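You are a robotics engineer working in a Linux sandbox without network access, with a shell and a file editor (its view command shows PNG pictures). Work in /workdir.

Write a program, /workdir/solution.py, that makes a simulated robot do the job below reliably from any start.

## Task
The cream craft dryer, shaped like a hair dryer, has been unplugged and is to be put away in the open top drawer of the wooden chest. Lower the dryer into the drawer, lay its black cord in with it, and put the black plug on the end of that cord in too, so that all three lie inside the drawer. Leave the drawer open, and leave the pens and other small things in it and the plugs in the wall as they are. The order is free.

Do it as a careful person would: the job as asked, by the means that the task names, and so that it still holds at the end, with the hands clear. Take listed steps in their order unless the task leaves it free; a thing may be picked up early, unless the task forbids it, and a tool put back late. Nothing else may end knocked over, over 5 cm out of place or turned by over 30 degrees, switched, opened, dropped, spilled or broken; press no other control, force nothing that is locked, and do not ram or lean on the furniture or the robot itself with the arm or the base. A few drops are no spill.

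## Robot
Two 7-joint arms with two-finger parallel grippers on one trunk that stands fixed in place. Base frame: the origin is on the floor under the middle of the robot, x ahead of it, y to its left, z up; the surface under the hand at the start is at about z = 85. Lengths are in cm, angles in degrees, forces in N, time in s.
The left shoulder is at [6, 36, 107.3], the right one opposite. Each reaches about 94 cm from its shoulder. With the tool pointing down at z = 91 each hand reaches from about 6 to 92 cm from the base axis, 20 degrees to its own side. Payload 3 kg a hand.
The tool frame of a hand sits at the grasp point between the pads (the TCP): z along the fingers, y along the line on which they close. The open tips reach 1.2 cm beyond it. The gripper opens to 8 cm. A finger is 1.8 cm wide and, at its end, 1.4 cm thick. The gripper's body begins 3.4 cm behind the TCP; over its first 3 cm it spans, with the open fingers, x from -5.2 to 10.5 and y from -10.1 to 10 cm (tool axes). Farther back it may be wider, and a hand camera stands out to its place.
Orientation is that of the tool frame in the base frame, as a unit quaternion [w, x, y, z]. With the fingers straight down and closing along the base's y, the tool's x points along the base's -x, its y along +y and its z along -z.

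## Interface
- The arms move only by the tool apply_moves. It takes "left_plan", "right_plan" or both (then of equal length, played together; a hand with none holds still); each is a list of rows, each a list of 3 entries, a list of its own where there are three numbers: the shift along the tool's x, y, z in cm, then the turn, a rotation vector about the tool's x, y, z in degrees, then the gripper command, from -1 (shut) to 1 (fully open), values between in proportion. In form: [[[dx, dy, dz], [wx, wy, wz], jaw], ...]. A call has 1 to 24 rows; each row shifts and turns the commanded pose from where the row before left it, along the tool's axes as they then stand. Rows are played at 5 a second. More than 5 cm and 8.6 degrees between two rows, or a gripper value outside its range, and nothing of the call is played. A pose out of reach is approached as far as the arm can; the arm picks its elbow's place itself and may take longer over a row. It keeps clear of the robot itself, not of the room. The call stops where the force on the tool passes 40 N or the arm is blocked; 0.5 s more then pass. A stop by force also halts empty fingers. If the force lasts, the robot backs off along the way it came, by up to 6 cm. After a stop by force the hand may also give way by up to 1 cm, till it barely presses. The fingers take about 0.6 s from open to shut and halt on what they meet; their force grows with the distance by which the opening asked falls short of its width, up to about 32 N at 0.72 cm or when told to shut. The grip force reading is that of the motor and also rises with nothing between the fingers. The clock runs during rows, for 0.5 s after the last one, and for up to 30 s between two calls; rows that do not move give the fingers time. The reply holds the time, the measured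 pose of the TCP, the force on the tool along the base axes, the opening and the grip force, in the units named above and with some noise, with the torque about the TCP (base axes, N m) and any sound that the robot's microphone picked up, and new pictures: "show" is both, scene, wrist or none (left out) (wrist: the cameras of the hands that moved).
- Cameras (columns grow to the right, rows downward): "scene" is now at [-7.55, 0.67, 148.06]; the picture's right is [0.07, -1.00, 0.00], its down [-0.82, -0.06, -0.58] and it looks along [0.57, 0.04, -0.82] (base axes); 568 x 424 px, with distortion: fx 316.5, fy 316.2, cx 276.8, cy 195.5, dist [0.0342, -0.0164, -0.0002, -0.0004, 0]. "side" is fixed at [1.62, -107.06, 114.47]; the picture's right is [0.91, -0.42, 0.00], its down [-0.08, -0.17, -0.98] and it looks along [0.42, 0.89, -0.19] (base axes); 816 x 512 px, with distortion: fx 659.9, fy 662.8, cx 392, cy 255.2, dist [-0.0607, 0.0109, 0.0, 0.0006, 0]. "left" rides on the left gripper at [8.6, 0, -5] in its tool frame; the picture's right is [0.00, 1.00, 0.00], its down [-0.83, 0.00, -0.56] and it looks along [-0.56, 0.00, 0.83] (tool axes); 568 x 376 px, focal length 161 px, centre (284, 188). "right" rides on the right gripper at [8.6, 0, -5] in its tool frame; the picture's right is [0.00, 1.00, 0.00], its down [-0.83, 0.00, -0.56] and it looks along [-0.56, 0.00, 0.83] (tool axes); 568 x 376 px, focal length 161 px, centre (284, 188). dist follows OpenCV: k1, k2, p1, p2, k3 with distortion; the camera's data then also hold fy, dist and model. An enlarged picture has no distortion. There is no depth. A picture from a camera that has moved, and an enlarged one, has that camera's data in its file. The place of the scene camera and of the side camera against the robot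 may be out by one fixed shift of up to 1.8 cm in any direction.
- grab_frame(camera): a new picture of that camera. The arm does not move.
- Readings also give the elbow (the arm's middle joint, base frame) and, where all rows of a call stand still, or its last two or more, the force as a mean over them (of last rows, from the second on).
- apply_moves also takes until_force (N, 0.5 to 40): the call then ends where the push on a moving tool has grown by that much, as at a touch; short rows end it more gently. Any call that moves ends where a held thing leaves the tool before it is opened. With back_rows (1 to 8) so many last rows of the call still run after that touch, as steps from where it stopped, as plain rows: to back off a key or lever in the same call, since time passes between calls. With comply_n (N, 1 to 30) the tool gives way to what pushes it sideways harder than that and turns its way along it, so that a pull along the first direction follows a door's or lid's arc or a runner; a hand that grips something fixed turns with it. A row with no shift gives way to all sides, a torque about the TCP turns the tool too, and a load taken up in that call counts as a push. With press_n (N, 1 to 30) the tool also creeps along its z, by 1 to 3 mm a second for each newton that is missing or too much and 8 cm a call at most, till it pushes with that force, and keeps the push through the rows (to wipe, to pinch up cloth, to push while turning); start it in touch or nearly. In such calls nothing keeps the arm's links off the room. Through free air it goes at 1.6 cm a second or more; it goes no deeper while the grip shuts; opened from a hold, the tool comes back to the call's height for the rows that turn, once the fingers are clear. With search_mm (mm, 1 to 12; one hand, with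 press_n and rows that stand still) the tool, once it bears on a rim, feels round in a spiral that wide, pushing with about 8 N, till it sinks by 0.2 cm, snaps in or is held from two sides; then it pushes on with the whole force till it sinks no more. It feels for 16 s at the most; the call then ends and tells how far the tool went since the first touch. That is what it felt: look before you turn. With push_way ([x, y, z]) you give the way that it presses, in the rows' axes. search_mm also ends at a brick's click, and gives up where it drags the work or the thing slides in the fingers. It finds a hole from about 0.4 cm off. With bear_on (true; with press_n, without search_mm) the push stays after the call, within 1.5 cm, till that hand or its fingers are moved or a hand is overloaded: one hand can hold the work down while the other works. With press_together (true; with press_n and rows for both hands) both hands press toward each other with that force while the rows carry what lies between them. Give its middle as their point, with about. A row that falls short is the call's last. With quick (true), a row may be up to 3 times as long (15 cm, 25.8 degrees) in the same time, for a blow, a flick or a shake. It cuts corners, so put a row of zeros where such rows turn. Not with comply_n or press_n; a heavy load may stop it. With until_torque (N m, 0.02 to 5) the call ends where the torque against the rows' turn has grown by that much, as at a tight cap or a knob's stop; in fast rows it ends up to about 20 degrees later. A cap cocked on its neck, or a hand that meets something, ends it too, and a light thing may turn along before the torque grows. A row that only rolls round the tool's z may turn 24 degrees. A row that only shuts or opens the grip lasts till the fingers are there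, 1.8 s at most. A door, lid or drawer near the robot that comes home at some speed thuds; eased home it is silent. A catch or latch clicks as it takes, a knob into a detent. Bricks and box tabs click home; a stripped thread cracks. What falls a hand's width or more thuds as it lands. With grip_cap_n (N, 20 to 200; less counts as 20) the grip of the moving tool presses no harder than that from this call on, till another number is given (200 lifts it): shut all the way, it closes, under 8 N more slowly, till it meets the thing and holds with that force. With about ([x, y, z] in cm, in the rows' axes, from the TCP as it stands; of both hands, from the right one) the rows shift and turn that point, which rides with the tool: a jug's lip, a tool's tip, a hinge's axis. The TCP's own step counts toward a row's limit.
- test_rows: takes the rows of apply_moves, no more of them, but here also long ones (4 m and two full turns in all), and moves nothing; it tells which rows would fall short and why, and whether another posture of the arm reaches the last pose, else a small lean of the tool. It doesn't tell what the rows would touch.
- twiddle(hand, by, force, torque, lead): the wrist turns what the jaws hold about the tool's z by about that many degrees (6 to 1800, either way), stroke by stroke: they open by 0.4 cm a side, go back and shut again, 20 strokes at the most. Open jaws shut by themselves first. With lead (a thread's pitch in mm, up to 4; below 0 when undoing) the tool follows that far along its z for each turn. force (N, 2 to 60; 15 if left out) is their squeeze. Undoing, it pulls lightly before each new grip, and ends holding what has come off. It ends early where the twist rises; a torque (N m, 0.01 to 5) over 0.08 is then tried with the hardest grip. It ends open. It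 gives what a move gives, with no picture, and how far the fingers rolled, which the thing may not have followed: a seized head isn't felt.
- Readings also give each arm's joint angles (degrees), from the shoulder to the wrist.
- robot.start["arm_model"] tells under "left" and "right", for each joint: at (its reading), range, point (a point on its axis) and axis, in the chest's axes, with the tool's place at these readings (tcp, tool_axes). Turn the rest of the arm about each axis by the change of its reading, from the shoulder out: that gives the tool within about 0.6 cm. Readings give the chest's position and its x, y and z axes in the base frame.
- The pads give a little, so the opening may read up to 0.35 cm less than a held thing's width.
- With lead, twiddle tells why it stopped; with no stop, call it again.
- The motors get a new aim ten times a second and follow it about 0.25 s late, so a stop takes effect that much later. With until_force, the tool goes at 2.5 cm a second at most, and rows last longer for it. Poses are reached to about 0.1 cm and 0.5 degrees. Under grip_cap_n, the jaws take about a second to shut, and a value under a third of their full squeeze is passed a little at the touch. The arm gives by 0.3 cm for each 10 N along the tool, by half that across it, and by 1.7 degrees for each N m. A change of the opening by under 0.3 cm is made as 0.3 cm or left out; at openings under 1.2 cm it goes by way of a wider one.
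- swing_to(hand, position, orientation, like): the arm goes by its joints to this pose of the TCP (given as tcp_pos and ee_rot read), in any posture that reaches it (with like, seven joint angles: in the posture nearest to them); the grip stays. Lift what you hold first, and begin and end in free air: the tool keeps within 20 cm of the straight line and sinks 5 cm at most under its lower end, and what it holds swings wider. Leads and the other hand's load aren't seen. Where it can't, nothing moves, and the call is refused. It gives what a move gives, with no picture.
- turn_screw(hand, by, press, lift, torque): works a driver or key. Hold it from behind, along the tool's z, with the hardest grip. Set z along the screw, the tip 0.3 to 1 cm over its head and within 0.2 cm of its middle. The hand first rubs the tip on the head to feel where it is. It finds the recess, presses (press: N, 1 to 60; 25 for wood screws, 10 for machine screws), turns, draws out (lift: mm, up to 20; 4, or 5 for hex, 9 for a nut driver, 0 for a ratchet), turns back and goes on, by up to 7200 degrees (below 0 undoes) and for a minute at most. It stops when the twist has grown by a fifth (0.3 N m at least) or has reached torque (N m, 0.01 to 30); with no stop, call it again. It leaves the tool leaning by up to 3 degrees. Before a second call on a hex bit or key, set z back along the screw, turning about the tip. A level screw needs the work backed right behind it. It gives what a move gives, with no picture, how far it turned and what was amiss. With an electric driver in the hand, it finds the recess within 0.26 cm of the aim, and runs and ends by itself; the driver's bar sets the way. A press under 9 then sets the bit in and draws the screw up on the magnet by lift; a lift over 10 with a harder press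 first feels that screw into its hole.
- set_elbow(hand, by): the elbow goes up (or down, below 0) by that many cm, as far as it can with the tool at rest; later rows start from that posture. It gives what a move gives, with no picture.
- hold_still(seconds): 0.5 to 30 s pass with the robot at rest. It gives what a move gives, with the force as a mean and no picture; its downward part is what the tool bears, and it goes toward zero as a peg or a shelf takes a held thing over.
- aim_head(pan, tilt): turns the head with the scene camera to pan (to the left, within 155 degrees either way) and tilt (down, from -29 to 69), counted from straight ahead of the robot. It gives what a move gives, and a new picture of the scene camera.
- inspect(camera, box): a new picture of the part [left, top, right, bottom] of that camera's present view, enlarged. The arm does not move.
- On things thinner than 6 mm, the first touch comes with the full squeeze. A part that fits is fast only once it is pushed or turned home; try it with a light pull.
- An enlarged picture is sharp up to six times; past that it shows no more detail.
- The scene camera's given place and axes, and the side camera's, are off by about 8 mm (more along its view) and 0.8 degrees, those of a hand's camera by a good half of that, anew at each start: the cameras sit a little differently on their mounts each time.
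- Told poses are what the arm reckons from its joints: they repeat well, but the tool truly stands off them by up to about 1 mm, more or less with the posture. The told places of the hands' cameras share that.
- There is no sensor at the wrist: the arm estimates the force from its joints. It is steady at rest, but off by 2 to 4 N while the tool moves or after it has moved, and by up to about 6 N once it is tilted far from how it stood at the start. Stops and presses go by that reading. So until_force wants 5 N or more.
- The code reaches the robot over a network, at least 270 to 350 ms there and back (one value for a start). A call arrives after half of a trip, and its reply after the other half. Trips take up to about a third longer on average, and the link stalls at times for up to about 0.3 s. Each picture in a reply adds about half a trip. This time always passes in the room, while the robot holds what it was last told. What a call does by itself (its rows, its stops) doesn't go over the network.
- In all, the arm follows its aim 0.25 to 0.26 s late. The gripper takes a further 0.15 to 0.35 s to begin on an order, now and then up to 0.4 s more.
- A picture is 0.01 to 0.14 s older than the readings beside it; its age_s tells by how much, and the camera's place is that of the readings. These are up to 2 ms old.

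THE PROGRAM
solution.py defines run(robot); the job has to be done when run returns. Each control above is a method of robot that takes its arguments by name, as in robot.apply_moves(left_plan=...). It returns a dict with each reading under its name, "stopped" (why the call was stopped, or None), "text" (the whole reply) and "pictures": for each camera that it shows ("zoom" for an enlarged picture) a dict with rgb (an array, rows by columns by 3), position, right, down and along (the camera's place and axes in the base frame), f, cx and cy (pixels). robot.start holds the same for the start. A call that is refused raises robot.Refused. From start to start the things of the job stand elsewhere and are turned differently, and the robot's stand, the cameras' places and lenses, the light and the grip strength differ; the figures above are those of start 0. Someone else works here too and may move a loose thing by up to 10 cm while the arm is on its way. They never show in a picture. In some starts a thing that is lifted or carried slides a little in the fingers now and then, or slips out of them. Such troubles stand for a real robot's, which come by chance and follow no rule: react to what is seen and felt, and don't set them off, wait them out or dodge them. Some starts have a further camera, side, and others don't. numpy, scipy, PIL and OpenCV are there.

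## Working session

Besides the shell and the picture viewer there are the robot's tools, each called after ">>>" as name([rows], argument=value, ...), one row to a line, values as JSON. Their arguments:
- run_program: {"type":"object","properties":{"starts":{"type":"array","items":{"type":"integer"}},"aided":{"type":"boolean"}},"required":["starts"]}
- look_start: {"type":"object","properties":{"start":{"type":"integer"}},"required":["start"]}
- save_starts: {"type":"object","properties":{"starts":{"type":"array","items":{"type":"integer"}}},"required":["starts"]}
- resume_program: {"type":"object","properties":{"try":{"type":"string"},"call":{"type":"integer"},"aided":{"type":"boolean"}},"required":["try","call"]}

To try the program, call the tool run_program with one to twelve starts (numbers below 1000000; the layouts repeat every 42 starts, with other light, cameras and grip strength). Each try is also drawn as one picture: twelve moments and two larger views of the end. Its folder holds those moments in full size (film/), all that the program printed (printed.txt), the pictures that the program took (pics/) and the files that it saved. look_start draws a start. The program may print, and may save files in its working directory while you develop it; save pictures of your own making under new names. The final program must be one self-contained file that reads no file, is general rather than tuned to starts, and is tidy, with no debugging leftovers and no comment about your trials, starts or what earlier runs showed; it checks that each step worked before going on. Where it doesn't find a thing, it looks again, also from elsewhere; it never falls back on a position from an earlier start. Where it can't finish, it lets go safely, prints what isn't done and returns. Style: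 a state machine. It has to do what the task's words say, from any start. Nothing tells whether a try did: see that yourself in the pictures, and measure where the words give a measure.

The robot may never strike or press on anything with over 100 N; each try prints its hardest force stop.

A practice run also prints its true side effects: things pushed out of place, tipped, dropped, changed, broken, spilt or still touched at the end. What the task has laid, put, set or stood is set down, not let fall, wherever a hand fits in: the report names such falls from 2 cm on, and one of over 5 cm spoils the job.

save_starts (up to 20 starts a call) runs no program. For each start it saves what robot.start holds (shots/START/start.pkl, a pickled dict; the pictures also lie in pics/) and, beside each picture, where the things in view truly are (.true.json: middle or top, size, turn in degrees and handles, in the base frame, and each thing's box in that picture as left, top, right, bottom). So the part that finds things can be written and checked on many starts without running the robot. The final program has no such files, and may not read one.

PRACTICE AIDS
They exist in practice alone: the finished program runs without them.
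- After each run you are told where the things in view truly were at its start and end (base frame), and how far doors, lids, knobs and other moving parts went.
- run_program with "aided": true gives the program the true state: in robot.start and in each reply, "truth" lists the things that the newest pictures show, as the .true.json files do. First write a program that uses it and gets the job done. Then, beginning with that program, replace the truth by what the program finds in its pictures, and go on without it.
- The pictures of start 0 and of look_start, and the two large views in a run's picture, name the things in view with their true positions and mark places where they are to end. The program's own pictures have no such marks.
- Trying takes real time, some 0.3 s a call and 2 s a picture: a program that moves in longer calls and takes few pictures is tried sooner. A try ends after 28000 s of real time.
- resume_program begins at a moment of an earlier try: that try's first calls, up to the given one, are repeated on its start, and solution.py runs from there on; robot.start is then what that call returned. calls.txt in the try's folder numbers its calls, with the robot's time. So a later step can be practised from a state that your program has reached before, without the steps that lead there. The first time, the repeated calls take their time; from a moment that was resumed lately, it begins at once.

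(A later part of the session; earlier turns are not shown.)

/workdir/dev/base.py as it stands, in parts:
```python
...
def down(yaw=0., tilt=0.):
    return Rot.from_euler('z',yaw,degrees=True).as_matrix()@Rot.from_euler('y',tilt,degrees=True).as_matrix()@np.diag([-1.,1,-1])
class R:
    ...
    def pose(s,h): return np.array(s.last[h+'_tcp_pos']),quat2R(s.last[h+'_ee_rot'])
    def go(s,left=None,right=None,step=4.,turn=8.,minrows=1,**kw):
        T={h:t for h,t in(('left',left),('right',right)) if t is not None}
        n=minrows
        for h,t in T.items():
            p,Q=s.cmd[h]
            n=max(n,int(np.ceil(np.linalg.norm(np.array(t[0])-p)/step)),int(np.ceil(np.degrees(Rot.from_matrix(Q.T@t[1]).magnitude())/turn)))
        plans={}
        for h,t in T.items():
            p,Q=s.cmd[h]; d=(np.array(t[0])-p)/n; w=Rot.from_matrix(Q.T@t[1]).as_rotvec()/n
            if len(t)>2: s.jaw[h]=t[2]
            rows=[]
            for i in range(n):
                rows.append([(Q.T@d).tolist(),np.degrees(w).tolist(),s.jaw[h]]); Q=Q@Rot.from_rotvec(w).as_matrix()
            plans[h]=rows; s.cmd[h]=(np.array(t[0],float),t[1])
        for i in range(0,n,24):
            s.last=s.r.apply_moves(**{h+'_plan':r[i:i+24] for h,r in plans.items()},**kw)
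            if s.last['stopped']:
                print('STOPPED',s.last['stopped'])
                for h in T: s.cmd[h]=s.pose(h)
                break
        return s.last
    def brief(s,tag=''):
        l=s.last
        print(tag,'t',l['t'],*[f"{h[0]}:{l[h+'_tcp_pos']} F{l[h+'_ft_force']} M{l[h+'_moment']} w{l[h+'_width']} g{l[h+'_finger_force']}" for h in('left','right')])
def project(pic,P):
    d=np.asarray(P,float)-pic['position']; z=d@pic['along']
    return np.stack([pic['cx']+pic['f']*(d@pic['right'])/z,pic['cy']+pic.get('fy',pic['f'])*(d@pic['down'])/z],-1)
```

```bash
cd /workdir; ls -R runs/003_start0 | head -60; head -c 900 runs/003_start0/printed.txt; cat runs/003_start0/calls.txt
```

```text
runs/003_start0:
calls.txt
film
film.png
pics
printed.txt
solution.py

runs/003_start0/film:
00_0s.png
01_0s.png
02_0s.png
03_2s.png
04_2s.png
05_2s.png
06_2s.png
07_2s.png
08_2s.png
09_6s.png
10_6s.png
11_6s.png

runs/003_start0/pics:
000_left.json
000_left.png
000_right.json
000_right.png
000_scene.json
000_scene.png
000_side.json
000_side.png
001_left.json
001_left.png
001_right.json
001_right.png
001_scene.json
001_scene.png
002_zoom.json
002_zoom.png
003_zoom.json
003_zoom.png
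004_zoom.json
004_zoom.png
005_zoom.json
005_zoom.png
006_zoom.json
006_zoom.png
007_zoom.json
007_zoom.png
/workdir/runs/003_start0 ['.link', 'solution.py', 'printed.txt', 'pics'] True ['Refused', 'start']
['craft dryer', 'top craft chest drawer inside', 'craft dryer cord', 'craft dryer plug', 'light box power button', 'dryer switch', 'light box', 'rubber stamp', 'desk lamp', 'desk lamp switch', 'eraser', 'desk fan vanes', 'desk fan speed dial', 'desk fan', 'highlighter']
t: 2.4
left_tcp_pos: [53.36, 14.11, 103.09]
left_ee_rot: [0.0, 0.0, 1.0, 0.0]
left_ft_force: [1.8, -0.4, -0.5]
left_moment: [0.1, 0.15, -0.02]
left_width: 8.02
left_finger_force: 0.0
left_joint angles: [13.0, -1.9, 11.7, 126.9, 0.5, 54.9, 24.4]
left_elbow: [12.49, 32.81, 139.11]
right_tcp_pos: [71.49, -23.09, 105.01]
right_ee_rot: [0.0, 0.0, 1.0, 0.0]
right_ft_force: [0.4, 1.0, 1.0]
right_moment: [-0.01, -0.22, -0.17]
right_width: 8.02
right_finger_force: 0.1
right_joint angles: [7.0, 22.0, 5.0, 91.6, -2.0, 66.5, 12.3]
right1 2.4 s apply_moves
2 3.2 s inspect
3 3.7 s inspect
4 4.2 s inspect
5 4.7 s inspect
6 5.2 s inspect
7 5.7 s inspect
```

```bash
cd /workdir; cat > dev/tile.py <<'E'
import sys, cv2, numpy as np
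out=sys.argv[1]; cols=int(sys.argv[2]); W=int(sys.argv[3]); fs=sys.argv[4:]
ims=[]
for f in fs:
    im=cv2.imread(f); s=W/im.shape[1]; im=cv2.resize(im,(W,int(im.shape[0]*s)),interpolation=cv2.INTER_AREA if s<1 else cv2.INTER_CUBIC)
    p=f.split('/'); lab=(p[-3].split('_')[-1]+' ' if len(p)>2 else '')+p[-1][:-4]
    cv2.putText(im,lab,(3,14),0,0.45,(0,0,255),1); ims.append(im)
rows=[]
for i in range(0,len(ims),cols):
    r=ims[i:i+cols]; H=max(a.shape[0] for a in r)
    r=[np.vstack([a,np.zeros((H-a.shape[0],W,3),np.uint8)]) for a in r]
    while len(r)<cols: r.append(np.zeros((H,W,3),np.uint8))
    rows.append(np.hstack(r))
cv2.imwrite(out,np.vstack(rows))
E
python3 dev/tile.py dev/t.png 3 568 runs/003_start0/pics/00[2-7]_zoom.png runs/003_start0/pics/001_*.png
```

```text
(no output)
```

View /workdir/dev/t.png

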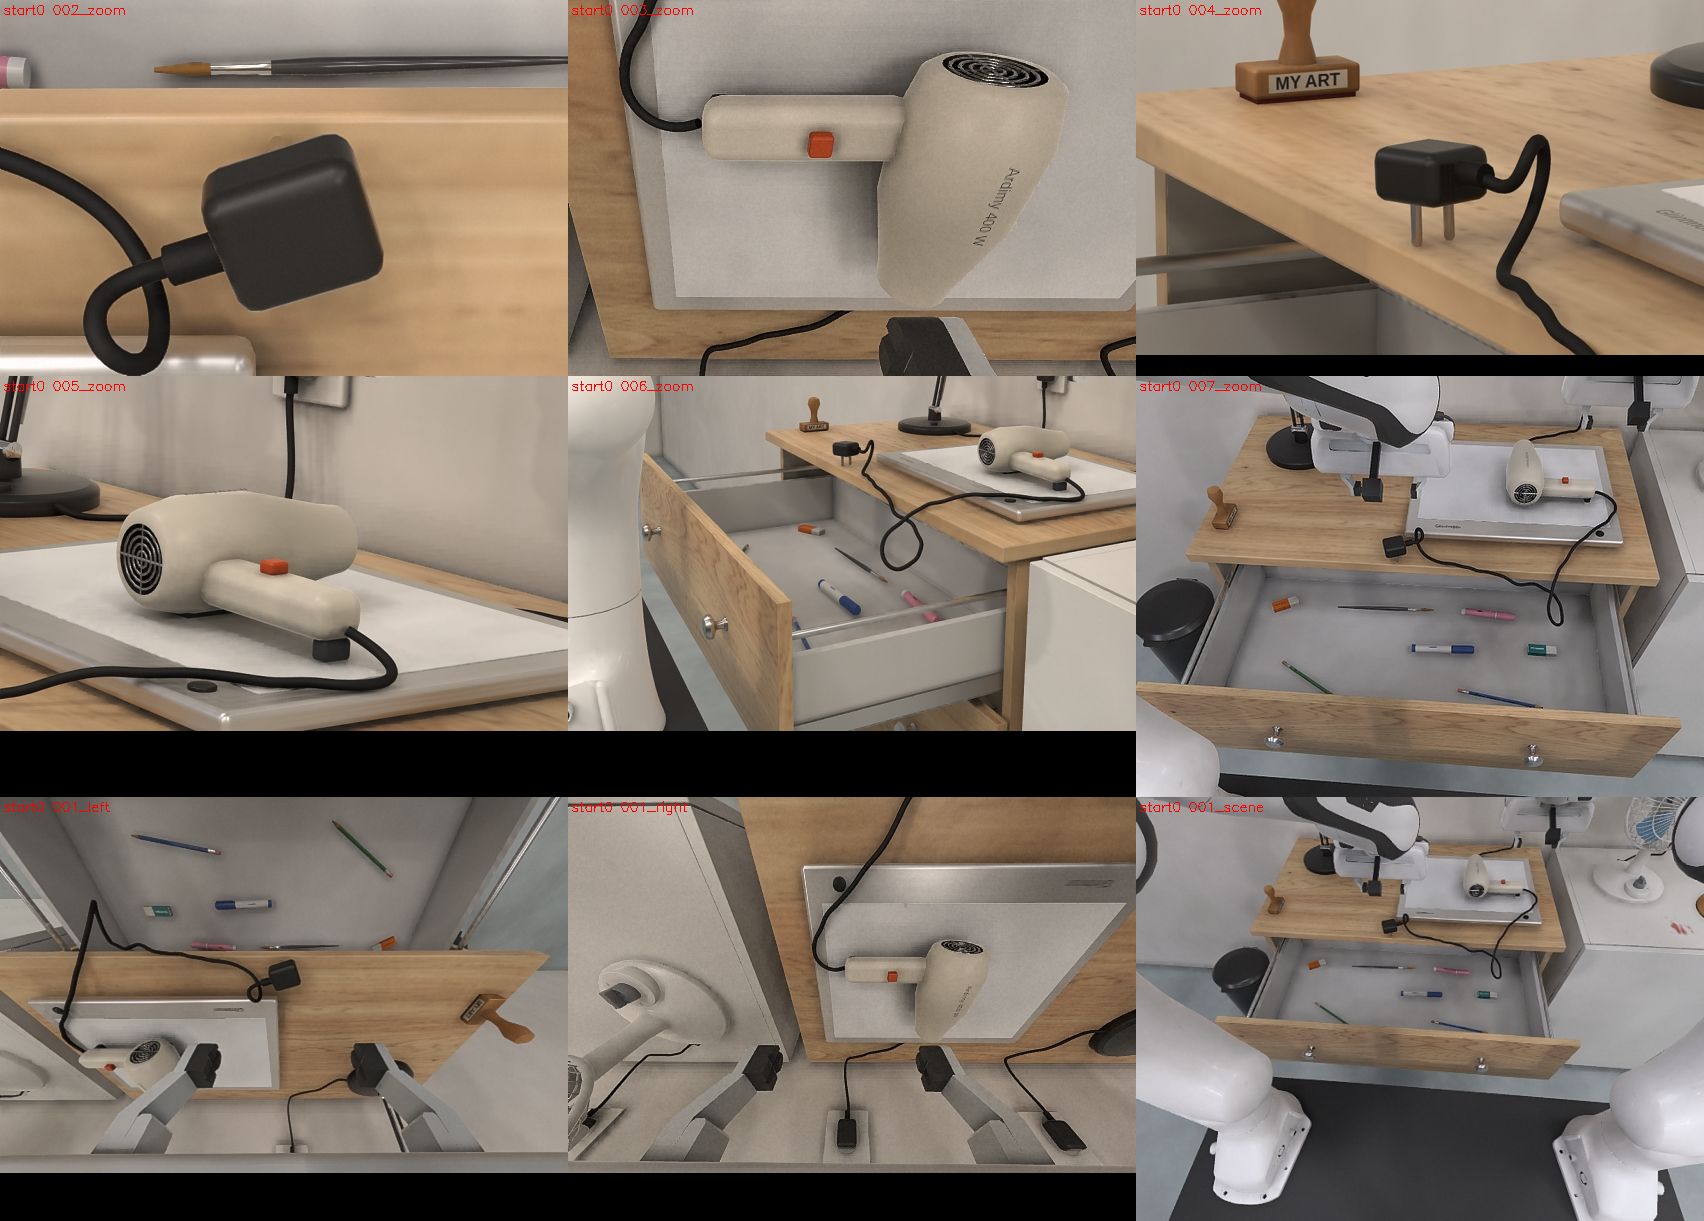

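```bash
cd /workdir; cat > dev/geo.py <<'E'
import json, numpy as np, cv2
def load(f):
    f=f[:-4] if f.endswith('.png') else f
    p=json.load(open(f+'.json'))
    for k in('position','right','down','along'): p[k]=np.array(p[k])
    p['rgb']=cv2.imread(f+'.png')[:,:,::-1].copy(); return p
def ray(p,u,v):
    d=p['along']+p['right']*(u-p['cx'])/p['f']+p['down']*(v-p['cy'])/p.get('fy',p['f']); return d/np.linalg.norm(d)
def onz(p,u,v,z):
    d=ray(p,u,v); return (p['position']+d*(z-p['position'][2])/d[2]).round(1)
def tri(*obs):
    A=np.zeros((3,3)); b=np.zeros(3)
    for p,u,v in obs:
        d=ray(p,u,v); M=np.eye(3)-np.outer(d,d); A+=M; b+=M@p['position']
    X=np.linalg.solve(A,b)
    return X.round(1),[round(float(np.linalg.norm(np.cross(ray(p,u,v),X-p['position']))),2) for p,u,v in obs]
E
cd dev; python3 -c "
from geo import *
D='../runs/003_start0/pics/'
L=load(D+'001_left');Rr=load(D+'001_right');Z2=load(D+'002_zoom');Z3=load(D+'003_zoom');Z5=load(D+'005_zoom');Z6=load(D+'006_zoom');Z7=load(D+'007_zoom');Z4=load(D+'004_zoom')
print('front edge',onz(Z2,100,88,85),onz(Z2,500,88,85),'left corner',onz(L,548,156,85))
print('top corners scene',onz(Z7,1187-1136,557-376,85),onz(Z7,1658-1136,580-376,85),onz(Z7,1248-1136,416-376,85),onz(Z7,1622-1136,430-376,85))
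print('drawer front right top corner',tri((Z7,1680-1136,718-376),(Z6,790-568,598-376)))
print('side wall top rear/right', onz(Z7,1607-1136,590-376,72), 'left back corner top', tri((Z7,1252-1136,573-376),(Z6,842-568,476-376)))
for n,u,v in [('bluepencil',131,835-797),('bp',221,853-797),('green',332,821-797),('g',392,877-797),('marker',215,904-797),('m',272,904-797),('eraser',145,912-797),('orange',385,942-797)]: print(n,onz(L,u,v,64))
for n,u,v,z in [('handle end',703-568,127,90),('h front',800-568,95,90.5),('h back',800-568,160,90.5),('sw',821-568,143,91.9),('bar rear',997-568,55,92),('bar nose',915-568,307,91.5),('barL',1068-568,95,91),('barR',878-568,190,91),('noseR',880-568,290,91),('noseL',950-568,295,91)]: print(n,onz(Z3,u,v,z))
print(Z3['position'],Z5['position'])
print('switch',tri((Z3,821-568,143),(Z5,274,563-376)),'cord exit',tri((Z3,701-568,125),(Z5,349,630-376)))
"

```

```text
front edge [54.3  8.9 85. ] [54.4 19.9 85. ] left corner [54.7 54.5 85. ]
top corners scene [53.7 50.5 85. ] [ 54.4 -35.6  85. ] [102.3  53.5  85. ] [102.9 -36.8  85. ]
drawer front right top corner (array([ 22.7, -30.3,  90.1]), [1.16, 1.16])
side wall top rear/right [ 63.4 -31.8  72. ] left back corner top (array([48.4, 36.7, 85.5]), [1.27, 1.27])
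bluepencil [ 38. -17.  64.]
bp [40.9  0.7 64. ]
green [36.  23.5 64. ]
g [45.2 38.7 64. ]
marker [50.7 -3.  64. ]
m [50.7 11.1 64. ]
eraser [ 52.5 -21.2  64. ]
orange [60.3 42.4 64. ]
handle end [ 73.8 -24.   90. ]
h front [ 71.7 -18.9  90.5]
h back [ 75.7 -18.4  90.5]
sw [ 73.7 -17.8  91.9]
bar rear [ 69.  -10.5  92. ]
bar nose [87.8 -8.9 91.5]
barL [71.4 -5.4 91. ]
barR [ 77.5 -13.7  91. ]
noseR [ 86.6 -11.6  91. ]
noseL [87.1 -6.4 91. ]
[ 62.85 -23.06 110.02] [   1.62 -107.06  114.47]
switch (array([ 70.1, -18.1,  95.3]), [1.58, 1.58]) cord exit (array([ 70. , -23.1,  93.7]), [1.65, 1.65])
```

```bash
cd /workdir; cat dev/base.py > solution.py; cat >> solution.py <<'E'
def zoom(robot,pic,cam,c,w):
    u,v=project(pic,c)
    return robot.inspect(camera=cam,box=[int(u-w),int(v-w*.66),int(u+w),int(v+w*.66)])
def run(robot):
    r=R(robot)
    T={t['name']:t for t in robot.start['truth']}
    d=np.array(T['craft dryer']['centre']); p=np.array(T['craft dryer plug']['centre'])
    # drawer views
    o=r.go(left=([40,30,105],down(0,34)),right=([40,-15,105],down(0,34)),show='wrist')
    o=r.go(left=([45,35,110],down(0,0)),right=([30,-15,108],down(0,34)),show='wrist')
    # dryer views
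    o=r.go(right=(d+[-9,0,14],down(0,20)),show='wrist'); zoom(robot,o['pictures']['right'],'right',d,100)
    o=r.go(right=(d+[0,0,14],down(0,25)),show='wrist'); zoom(robot,o['pictures']['right'],'right',d,100)
    o=r.go(right=(d+[-3.7,-12,12],down(90,0)),show='wrist'); zoom(robot,o['pictures']['right'],'right',d,100)
    o=r.go(right=(d+[-3.7,-3,9],down(90,0)),show='wrist'); zoom(robot,o['pictures']['right'],'right',d,130)
    g=d+[-3.7,-1.0,-1.3]
    Q=down(90,-18)
    print(Q)
    o=r.go(right=(g-Q[:,2]*8,Q)); r.brief('pre')
    robot.hold_still(seconds=1)
    o=r.go(right=(g,Q),step=1,until_force=8,show='wrist'); r.brief('at')
    zoom(robot,robot.start['pictures']['side'],'side',g+[0,0,5],110)
    g=r.cmd['right'][0]
    o=r.go(right=(g,Q,-1)); r.brief('shut')
    o=r.go(right=(g+[0,0,6],Q),step=1,show='wrist'); r.brief('lift')
    r.last=robot.hold_still(seconds=2); r.brief('hold')
    z=zoom(robot,robot.start['pictures']['side'],'side',g+[0,0,5],110)
    print([t for t in z['truth'] if 'dryer' in t['name']])
E
```

```text
(no output)
```

>>> run_program(starts=[0], aided=true)

```text
start 0: the program ran to its end; ended at 30 s after 18 calls; force stops 0; side effects: none; picture: runs/004_start0/film.png
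truly, at the start (base frame, cm): craft dryer middle [77.5, -15.1, 90.9], turned 0.0 degrees; top craft chest drawer inside top [49.2, 10.0, 63.6], turned -90.0 degrees; craft dryer cord middle [58.2, -11.3, 84.8]; craft dryer plug middle [56.4, 14.1, 87.1], turned 18.0 degrees; light box power button middle [63.8, -24.5, 87.2], slid to -0.0 (shut 0.0, open 0.2); dryer switch middle [73.8, -17.8, 91.5], slid to 0.0 (shut 0.0, open 1.4); light box middle [77.8, -8.0, 86.1], turned -90.0 degrees; rubber stamp middle [65.0, 50.0, 88.9], turned 0.0 degrees; desk lamp middle [80.9, 40.0, 107.8], turned -90.0 degrees; desk lamp switch middle [88.1, 35.3, 87.2], slid to -0.0 (shut 0.0, open 0.2); eraser middle [51.9, -17.1, 64.1], turned -91.0 degrees; desk fan vanes middle [81.1, -59.0, 111.5], turned to 0.0 degrees (shut 0.0, open 180.0); desk fan speed dial middle [78.3, -59.0, 89.7], turned to 0.0 degrees (shut 0.0, open 120.0); desk fan middle [85.3, -59.0, 104.9], turned -90.0 degrees; highlighter middle [61.1, -5.3, 64.4], turned -95.0 degrees
truly, at the end (base frame, cm): craft dryer middle [74.4, -16.2, 90.9], turned -14.0 degrees; top craft chest drawer inside top [49.2, 10.0, 63.6], turned -90.0 degrees; craft dryer cord middle [55.5, -10.2, 83.4]; craft dryer plug middle [56.4, 14.2, 87.1], turned 18.0 degrees; dryer switch middle [70.2, -17.9, 91.5], slid to 0.0 (shut 0.0, open 1.4); light box power button middle [63.8, -24.5, 87.2], slid to -0.0 (shut 0.0, open 0.2); light box middle [77.8, -8.0, 86.1], turned -90.0 degrees; light box cord middle [100.0, -19.0, 87.8]; rubber stamp middle [65.0, 50.0, 88.9], turned 0.0 degrees; light box plug middle [103.8, -24.0, 100.0], turned -90.0 degrees; highlighter middle [61.1, -5.3, 64.4], turned -95.0 degrees; eraser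 middle [51.9, -17.1, 64.1], turned -91.0 degrees; desk lamp middle [80.9, 40.0, 107.8], turned -90.0 degrees; desk fan speed dial middle [78.3, -59.0, 89.7], turned to 0.0 degrees (shut 0.0, open 120.0); desk fan middle [85.3, -59.0, 104.9], turned -90.0 degrees; marker pen middle [50.4, 4.4, 64.5], turned -88.0 degrees
truly, parts that move: light box power button slides from 0 (shut) to 2 (open) mm: -0 at the start, -0 to -0 on the way, -0 at the end; dryer switch slides from 0 (shut) to 14 (open) mm: 0 at the start, 0 to 1.6 on the way, 0 at the end; desk lamp switch slides from 0 (shut) to 2 (open) mm: -0 at the start, -0 to -0 on the way, -0 at the end; desk fan vanes turns from 0 (shut) to 180 (open) degrees: 0 at the start, 0 to 0 on the way, 0 at the end; desk fan speed dial turns from 0 (shut) to 120 (open) degrees: 0 at the start, 0 to 0 on the way, 0 at the end; top craft chest drawer slides from 0 (shut) to 393 (open) mm: 300 at the start, 300 to 300 on the way, 300 at the end
[[-2.11176968e-16 -1.00000000e+00  6.86155564e-17]
 [-9.51056516e-01  2.22044605e-16  3.09016994e-01]
 [-3.09016994e-01  0.00000000e+00 -9.51056516e-01]]
pre t 17.6 l:[45.0, 34.99, 110.02] F[-1.5, -0.9, -1.4] M[0.04, -0.16, 0.05] w8.02 g0.0 r:[69.26, -18.53, 97.01] F[0.9, 1.2, -0.7] M[-0.09, -0.1, 0.19] w8.02 g0.0
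STOPPED stopped in row 6 (right hand): the force on the tool changed by as much as was asked; the commanded pose now lies on the row's line, as far along as the tool got
at t 22.4 l:[44.98, 34.97, 110.04] F[-0.7, -0.9, -0.5] M[-0.06, -0.08, -0.03] w8.02 g0.1 r:[69.49, -17.28, 93.14] F[-1.0, 2.3, 1.6] M[-0.06, -0.33, 0.09] w8.02 g0.1
shut t 24.7 l:[44.98, 34.97, 110.04] F[-0.6, -1.3, -0.5] M[0.02, -0.08, 0.0] w8.02 g0.0 r:[69.49, -17.38, 93.36] F[1.8, 1.7, 5.5] M[0.07, -0.16, 0.01] w0.0 g23.7
lift t 26.8 l:[45.01, 34.97, 110.03] F[-0.7, -1.5, -0.4] M[0.05, -0.07, 0.04] w8.02 g0.1 r:[69.41, -17.35, 99.06] F[0.1, 1.6, 1.1] M[-0.17, -0.27, -0.02] w0.0 g23.4
hold t 29.7 l:[44.99, 34.97, 110.04] F[-0.8, -1.5, -0.3] M[0.04, -0.07, 0.04] w8.02 g0.1 r:[69.4, -17.33, 99.07] F[0.2, 1.7, 1.2] M[-0.17, -0.27, -0.01] w0.0 g23.6
[{'name': 'craft dryer', 'centre': [74.4, -16.2, 90.9], 'size': [15.0, 17.7, 7.4], 'yaw': -14.0, 'tilt': 0, 'foot_top_z': [87.2, 94.6]}, {'name': 'craft dryer cord', 'centre': [55.5, -10.2, 83.4], 'corners': [[60.0, 10.5, 88.8], [57.3, 11.4, 88.4], [64.6, -27.5, 87.4], [68.7, -26.6, 88.0]], 'top_z': 90.2}, {'name': 'craft dryer plug', 'centre': [56.4, 14.2, 87.1], 'size': [3.6, 4.0, 4.3], 'yaw': 18.0, 'tilt': 3, 'foot_top_z': [84.9, 89.4]}, {'name': 'dryer switch', 'centre': [70.2, -17.9, 91.5], 'handles': [[70.2, -17.9, 91.7]], 'moves': 'slides', 'axis': [0.25, 0.97, 0.0], 'now': 0.0, 'shut_open': [0.0, 1.4]}]
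```

```bash
cd /workdir; for f in runs/004_start0/pics/*_right.json; do python3 - $f <<'E'
import json,sys,numpy as np
p=json.load(open(sys.argv[1])); r,d,a=[np.array(p[k]) for k in('right','down','along')]
x=-.828*d-.561*a; z=-.561*d+.828*a
print(sys.argv[1][-15:], (np.array(p['position'])-8.6*x+5*z).round(2), x.round(2), z.round(2))
E
done; cat runs/004_start0/calls.txt; python3 dev/tile.py dev/t.png 3 568 runs/004_start0/pics/001_{left,right}.png runs/004_start0/pics/002_right.png runs/004_start0/pics/*_zoom.png
```

```text
/000_right.json [ 56.35 -25.81 104.17] [-1.  0. -0.] [ 0. -0. -1.]
/001_right.json [ 40.   -14.98 105.01] [-0.83  0.    0.56] [-0.56  0.   -0.83]
/002_right.json [ 30.03 -15.02 108.  ] [-0.83  0.    0.56] [-0.56 -0.   -0.83]
/003_right.json [ 68.5  -15.06 104.88] [-0.94  0.    0.34] [-0.34 -0.   -0.94]
/006_right.json [ 72.52 -15.07 104.88] [-0.93  0.    0.38] [-0.38 -0.   -0.93]
/008_right.json [ 69.   -27.06 102.69] [ 0. -1.  0.] [ 0.05 -0.   -1.  ]
/011_right.json [ 69.09 -18.09  99.71] [-0. -1.  0.] [ 0.04 -0.   -1.  ]
/016_right.json [ 69.48 -17.24  93.15] [ 0.01 -0.95 -0.31] [ 0.05  0.31 -0.95]
/020_right.json [ 69.42 -17.33  99.08] [-0.01 -0.95 -0.31] [-0.01  0.31 -0.95]
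1 1.9 s apply_moves
2 4.0 s apply_moves
3 7.3 s apply_moves
4 7.8 s inspect
5 9.5 s apply_moves
6 10.1 s inspect
7 13.4 s apply_moves
8 13.9 s inspect
9 15.5 s apply_moves
10 16.0 s inspect
11 17.6 s apply_moves
12 19.4 s hold_still
13 22.4 s apply_moves
14 22.9 s inspect
15 24.7 s apply_moves
16 26.8 s apply_moves
17 29.7 s hold_still
18 30.1 s inspect
```

View /workdir/dev/t.png

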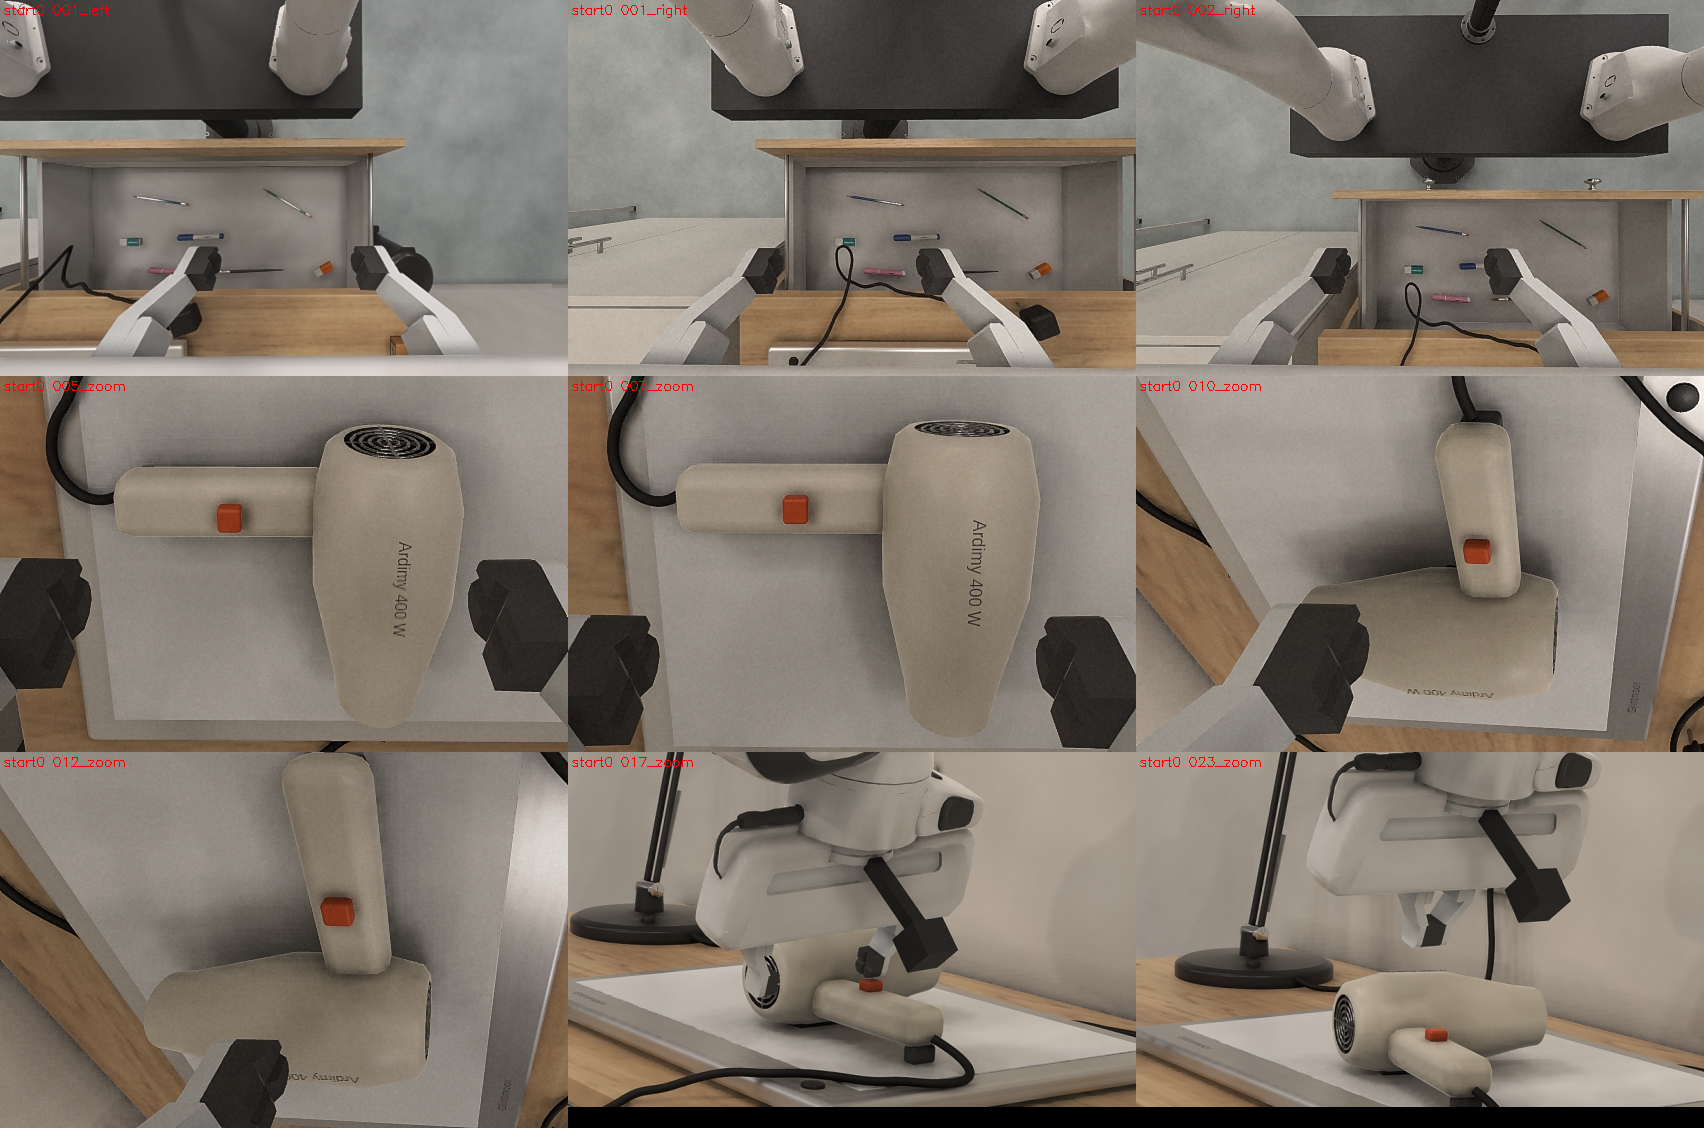

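```bash
cd /workdir; python3 - <<'E'
s=open('dev/base.py').read()
s=s.replace("        n=minrows\n","        n=minrows\n        for h in T: s.cmd[h]=s.pose(h)\n")
s+='''
def zoom(robot,pic,cam,c,w):
    u,v=project(pic,c)
    return robot.inspect(camera=cam,box=[int(u-w),int(v-w*.66),int(u+w),int(v+w*.66)])
def tr(o,tag=''):
    for t in o['truth']:
        if 'craft dryer' in t['name']: print('   ',tag,{k:v for k,v in t.items() if k not in('size','box')})
'''
open('dev/base.py','w').write(s)
E
cat dev/base.py > solution.py; cat >> solution.py <<'E'
def run(robot):
    r=R(robot); side=robot.start['pictures']['side']
    T={t['name']:t for t in robot.start['truth']}
    d=np.array(T['craft dryer']['centre']); p=np.array(T['craft dryer plug']['centre'])
    for name,g,Q in (('handle',d+[-3.7,-1.0,-1.3],down(90,-18)),('barrel',d+[-0.3,5.1,0.4],down(0,0))):
        r.go(right=(g-Q[:,2]*10,Q,1)); r.brief('pre')
        o=r.go(right=(g,Q),step=1,until_force=8,show='wrist'); r.brief('at')
        g=r.pose('right')[0]
        zoom(robot,side,'side',g+[0,0,5],110)
        r.last=robot.hold_still(seconds=1); r.brief('hold')
        o=r.go(right=(g,Q,-1)); r.brief('shut')
        o=r.go(right=(g+[0,0,6],Q),step=1,show='wrist'); r.brief('lift')
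        r.last=robot.hold_still(seconds=2); r.brief('hold')
        tr(zoom(robot,side,'side',g+[0,0,5],110))
        o=r.go(right=(g,Q),step=1,until_force=8); r.brief('down')
        r.go(right=(r.pose('right')[0],Q,1))
        r.go(right=(g-Q[:,2]*10,Q,1))
E
```

```text
(no output)
```

>>> run_program(starts=[0], aided=true)

```text
start 0: the program ran to its end; ended at 49 s after 22 calls; force stops 0; side effects: none; picture: runs/005_start0/film.png
truly, at the start (base frame, cm): craft dryer middle [77.5, -15.1, 90.9], turned 0.0 degrees; top craft chest drawer inside top [49.2, 10.0, 63.6], turned -90.0 degrees; craft dryer cord middle [58.2, -11.3, 84.8]; craft dryer plug middle [56.4, 14.1, 87.1], turned 18.0 degrees; light box power button middle [63.8, -24.5, 87.2], slid to -0.0 (shut 0.0, open 0.2); dryer switch middle [73.8, -17.8, 91.5], slid to 0.0 (shut 0.0, open 1.4); light box middle [77.8, -8.0, 86.1], turned -90.0 degrees; rubber stamp middle [65.0, 50.0, 88.9], turned 0.0 degrees; desk lamp middle [80.9, 40.0, 107.8], turned -90.0 degrees; desk lamp switch middle [88.1, 35.3, 87.2], slid to -0.0 (shut 0.0, open 0.2); eraser middle [51.9, -17.1, 64.1], turned -91.0 degrees; desk fan vanes middle [81.1, -59.0, 111.5], turned to 0.0 degrees (shut 0.0, open 180.0); desk fan speed dial middle [78.3, -59.0, 89.7], turned to 0.0 degrees (shut 0.0, open 120.0); desk fan middle [85.3, -59.0, 104.9], turned -90.0 degrees; highlighter middle [61.1, -5.3, 64.4], turned -95.0 degrees
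truly, at the end (base frame, cm): craft dryer middle [77.4, -15.1, 90.9], turned 0.0 degrees; top craft chest drawer inside top [49.2, 10.0, 63.6], turned -90.0 degrees; craft dryer cord middle [58.0, -11.3, 84.7]; craft dryer plug middle [56.4, 14.1, 87.1], turned 17.0 degrees; dryer switch middle [73.7, -17.8, 91.5], slid to 0.0 (shut 0.0, open 1.4); light box middle [77.8, -8.0, 86.1], turned -90.0 degrees; light box power button middle [63.8, -24.5, 87.2], slid to -0.0 (shut 0.0, open 0.2); light box cord middle [100.0, -19.0, 87.8]; light box plug middle [103.8, -24.0, 100.0], turned -90.0 degrees; rubber stamp middle [65.0, 50.0, 88.9], turned 0.0 degrees; desk lamp middle [80.9, 40.0, 107.8], turned -90.0 degrees; desk lamp plug middle [103.8, 16.0, 100.0], turned -90.0 degrees; desk lamp switch middle [88.1, 35.3, 87.2], slid to -0.0 (shut 0.0, open 0.2); desk lamp cord middle [98.8, 20.9, 87.7]; highlighter middle [61.1, -5.3, 64.4], turned -95.0 degrees
truly, parts that move: light box power button slides from 0 (shut) to 2 (open) mm: -0 at the start, -0 to -0 on the way, -0 at the end; dryer switch slides from 0 (shut) to 14 (open) mm: 0 at the start, 0 to 0 on the way, 0 at the end; desk lamp switch slides from 0 (shut) to 2 (open) mm: -0 at the start, -0 to -0 on the way, -0 at the end; desk fan vanes turns from 0 (shut) to 180 (open) degrees: 0 at the start, 0 to 0 on the way, 0 at the end; desk fan speed dial turns from 0 (shut) to 120 (open) degrees: 0 at the start, 0 to 0 on the way, 0 at the end
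 -16.16, 89.48] F[1.6, 1.8, 0.0] M[-0.04, 0.01, 0.29] w3.38 g32.3
lift t 14.3 l:[57.37, 25.62, 109.98] F[0.6, -0.5, 0.4] M[0.13, 0.07, 0.06] w8.02 g0.1 r:[73.74, -16.19, 95.53] F[-0.5, 1.8, -3.4] M[-0.06, -0.22, -0.16] w3.38 g31.7
hold t 17.2 l:[57.36, 25.63, 109.98] F[0.4, -0.6, 0.2] M[0.13, 0.06, 0.07] w8.02 g0.0 r:[73.76, -16.18, 95.53] F[-0.6, 1.9, -3.3] M[-0.07, -0.22, -0.16] w3.38 g32.4
     {'name': 'craft dryer', 'centre': [77.5, -15.2, 96.9], 'yaw': 0.0, 'tilt': 0, 'foot_top_z': [93.2, 100.7]}
     {'name': 'craft dryer cord', 'centre': [58.6, -11.5, 86.1], 'corners': [[60.0, 10.5, 88.8], [57.3, 11.4, 88.4], [70.0, -28.0, 92.6], [74.2, -27.3, 93.7]], 'top_z': 95.2}
     {'name': 'craft dryer plug', 'centre': [56.4, 14.1, 87.1], 'yaw': 18.0, 'tilt': 3, 'foot_top_z': [84.9, 89.4]}
down t 20.9 l:[57.36, 25.63, 109.98] F[-0.1, -1.1, 0.4] M[0.19, -0.01, 0.05] w8.02 g0.1 r:[73.78, -16.13, 89.57] F[0.1, 2.7, -3.0] M[-0.47, -0.26, 0.12] w3.38 g32.1
pre t 27.2 l:[57.34, 25.63, 109.99] F[0.7, 1.6, -1.2] M[-0.11, 0.07, 0.07] w8.02 g0.2 r:[77.14, -9.89, 101.31] F[-0.2, 1.1, 1.2] M[-0.05, -0.17, -0.08] w8.02 g0.1
at t 32.0 l:[57.35, 25.63, 109.98] F[0.8, 1.4, -0.9] M[-0.13, 0.08, 0.04] w8.02 g0.1 r:[77.25, -10.02, 91.29] F[0.2, 1.3, 0.6] M[0.08, -0.15, 0.07] w8.02 g0.1
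hold t 34.4 l:[57.36, 25.63, 109.98] F[0.9, 1.2, -0.9] M[-0.11, 0.11, 0.04] w8.02 g0.0 r:[77.25, -10.03, 91.3] F[0.2, 1.3, 0.5] M[0.07, -0.15, 0.07] w8.02 g0.1
shut t 36.4 l:[57.36, 25.63, 109.98] F[0.9, 1.3, -0.9] M[-0.12, 0.09, 0.04] w8.02 g0.1 r:[77.26, -10.02, 91.19] F[-0.5, 1.0, 1.0] M[0.15, -0.23, -0.02] w7.18 g31.8
lift t 38.8 l:[57.37, 25.62, 109.97] F[0.7, 0.8, -0.9] M[-0.05, 0.1, 0.03] w8.02 g0.1 r:[77.31, -10.08, 97.3] F[-0.4, 1.7, -3.2] M[0.16, -0.18, 0.09] w7.18 g31.7
hold t 41.7 l:[57.36, 25.62, 109.98] F[0.7, 0.8, -0.7] M[-0.06, 0.09, 0.04] w8.02 g0.1 r:[77.31, -10.08, 97.29] F[-0.4, 1.7, -3.1] M[0.17, -0.2, 0.1] w7.18 g31.4
     {'name': 'craft dryer', 'centre': [77.5, -15.2, 97.0], 'yaw': 0.0, 'tilt': 0, 'foot_top_z': [93.2, 100.7]}
     {'name': 'craft dryer cord', 'centre': [58.6, -11.6, 86.1], 'corners': [[59.9, 10.5, 88.8], [57.3, 11.3, 88.4], [70.1, -28.0, 92.7], [74.3, -27.4, 93.8]], 'top_z': 95.3}
     {'name': 'craft dryer plug', 'centre': [56.4, 14.1, 87.1], 'yaw': 17.0, 'tilt': 3, 'foot_top_z': [84.9, 89.4]}
down t 45.4 l:[57.36, 25.62, 109.98] F[0.7, 0.9, -0.7] M[-0.11, 0.03, 0.02] w8.02 g0.0 r:[77.24, -9.95, 91.3] F[-0.2, -0.3, -1.4] M[0.26, -0.34, 0.17] w7.18 g32.1
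```

```bash
cd /workdir; python3 dev/tile.py dev/t.png 4 426 runs/005_start0/pics/0{01,02,03,04,05,06,07,08,09,10,11,12}_{right,zoom}.png 2>/dev/null || python3 dev/tile.py dev/t.png 4 426 $(ls runs/005_start0/pics/*.png | grep -v 000_); cd dev; python3 -c "
from geo import *
D='../runs/004_start0/pics/'
A=load(D+'001_left');B=load(D+'001_right');C=load(D+'002_right')
print(A['position'],B['position'],C['position'])
for n,p in (('A',A),('B',B),('C',C)):
    im=cv2.resize(p['rgb'][120:350,0:568,::-1],None,fx=3,fy=3,interpolation=cv2.INTER_CUBIC); cv2.imwrite(n+'.png',im)
cv2.imwrite('u.png',np.vstack([cv2.imread(n+'.png') for n in 'BC']))
"
```

```text
[ 35.7   30.1  114.05] [ 35.65 -14.96 113.96] [ 25.69 -15.   116.95]
```

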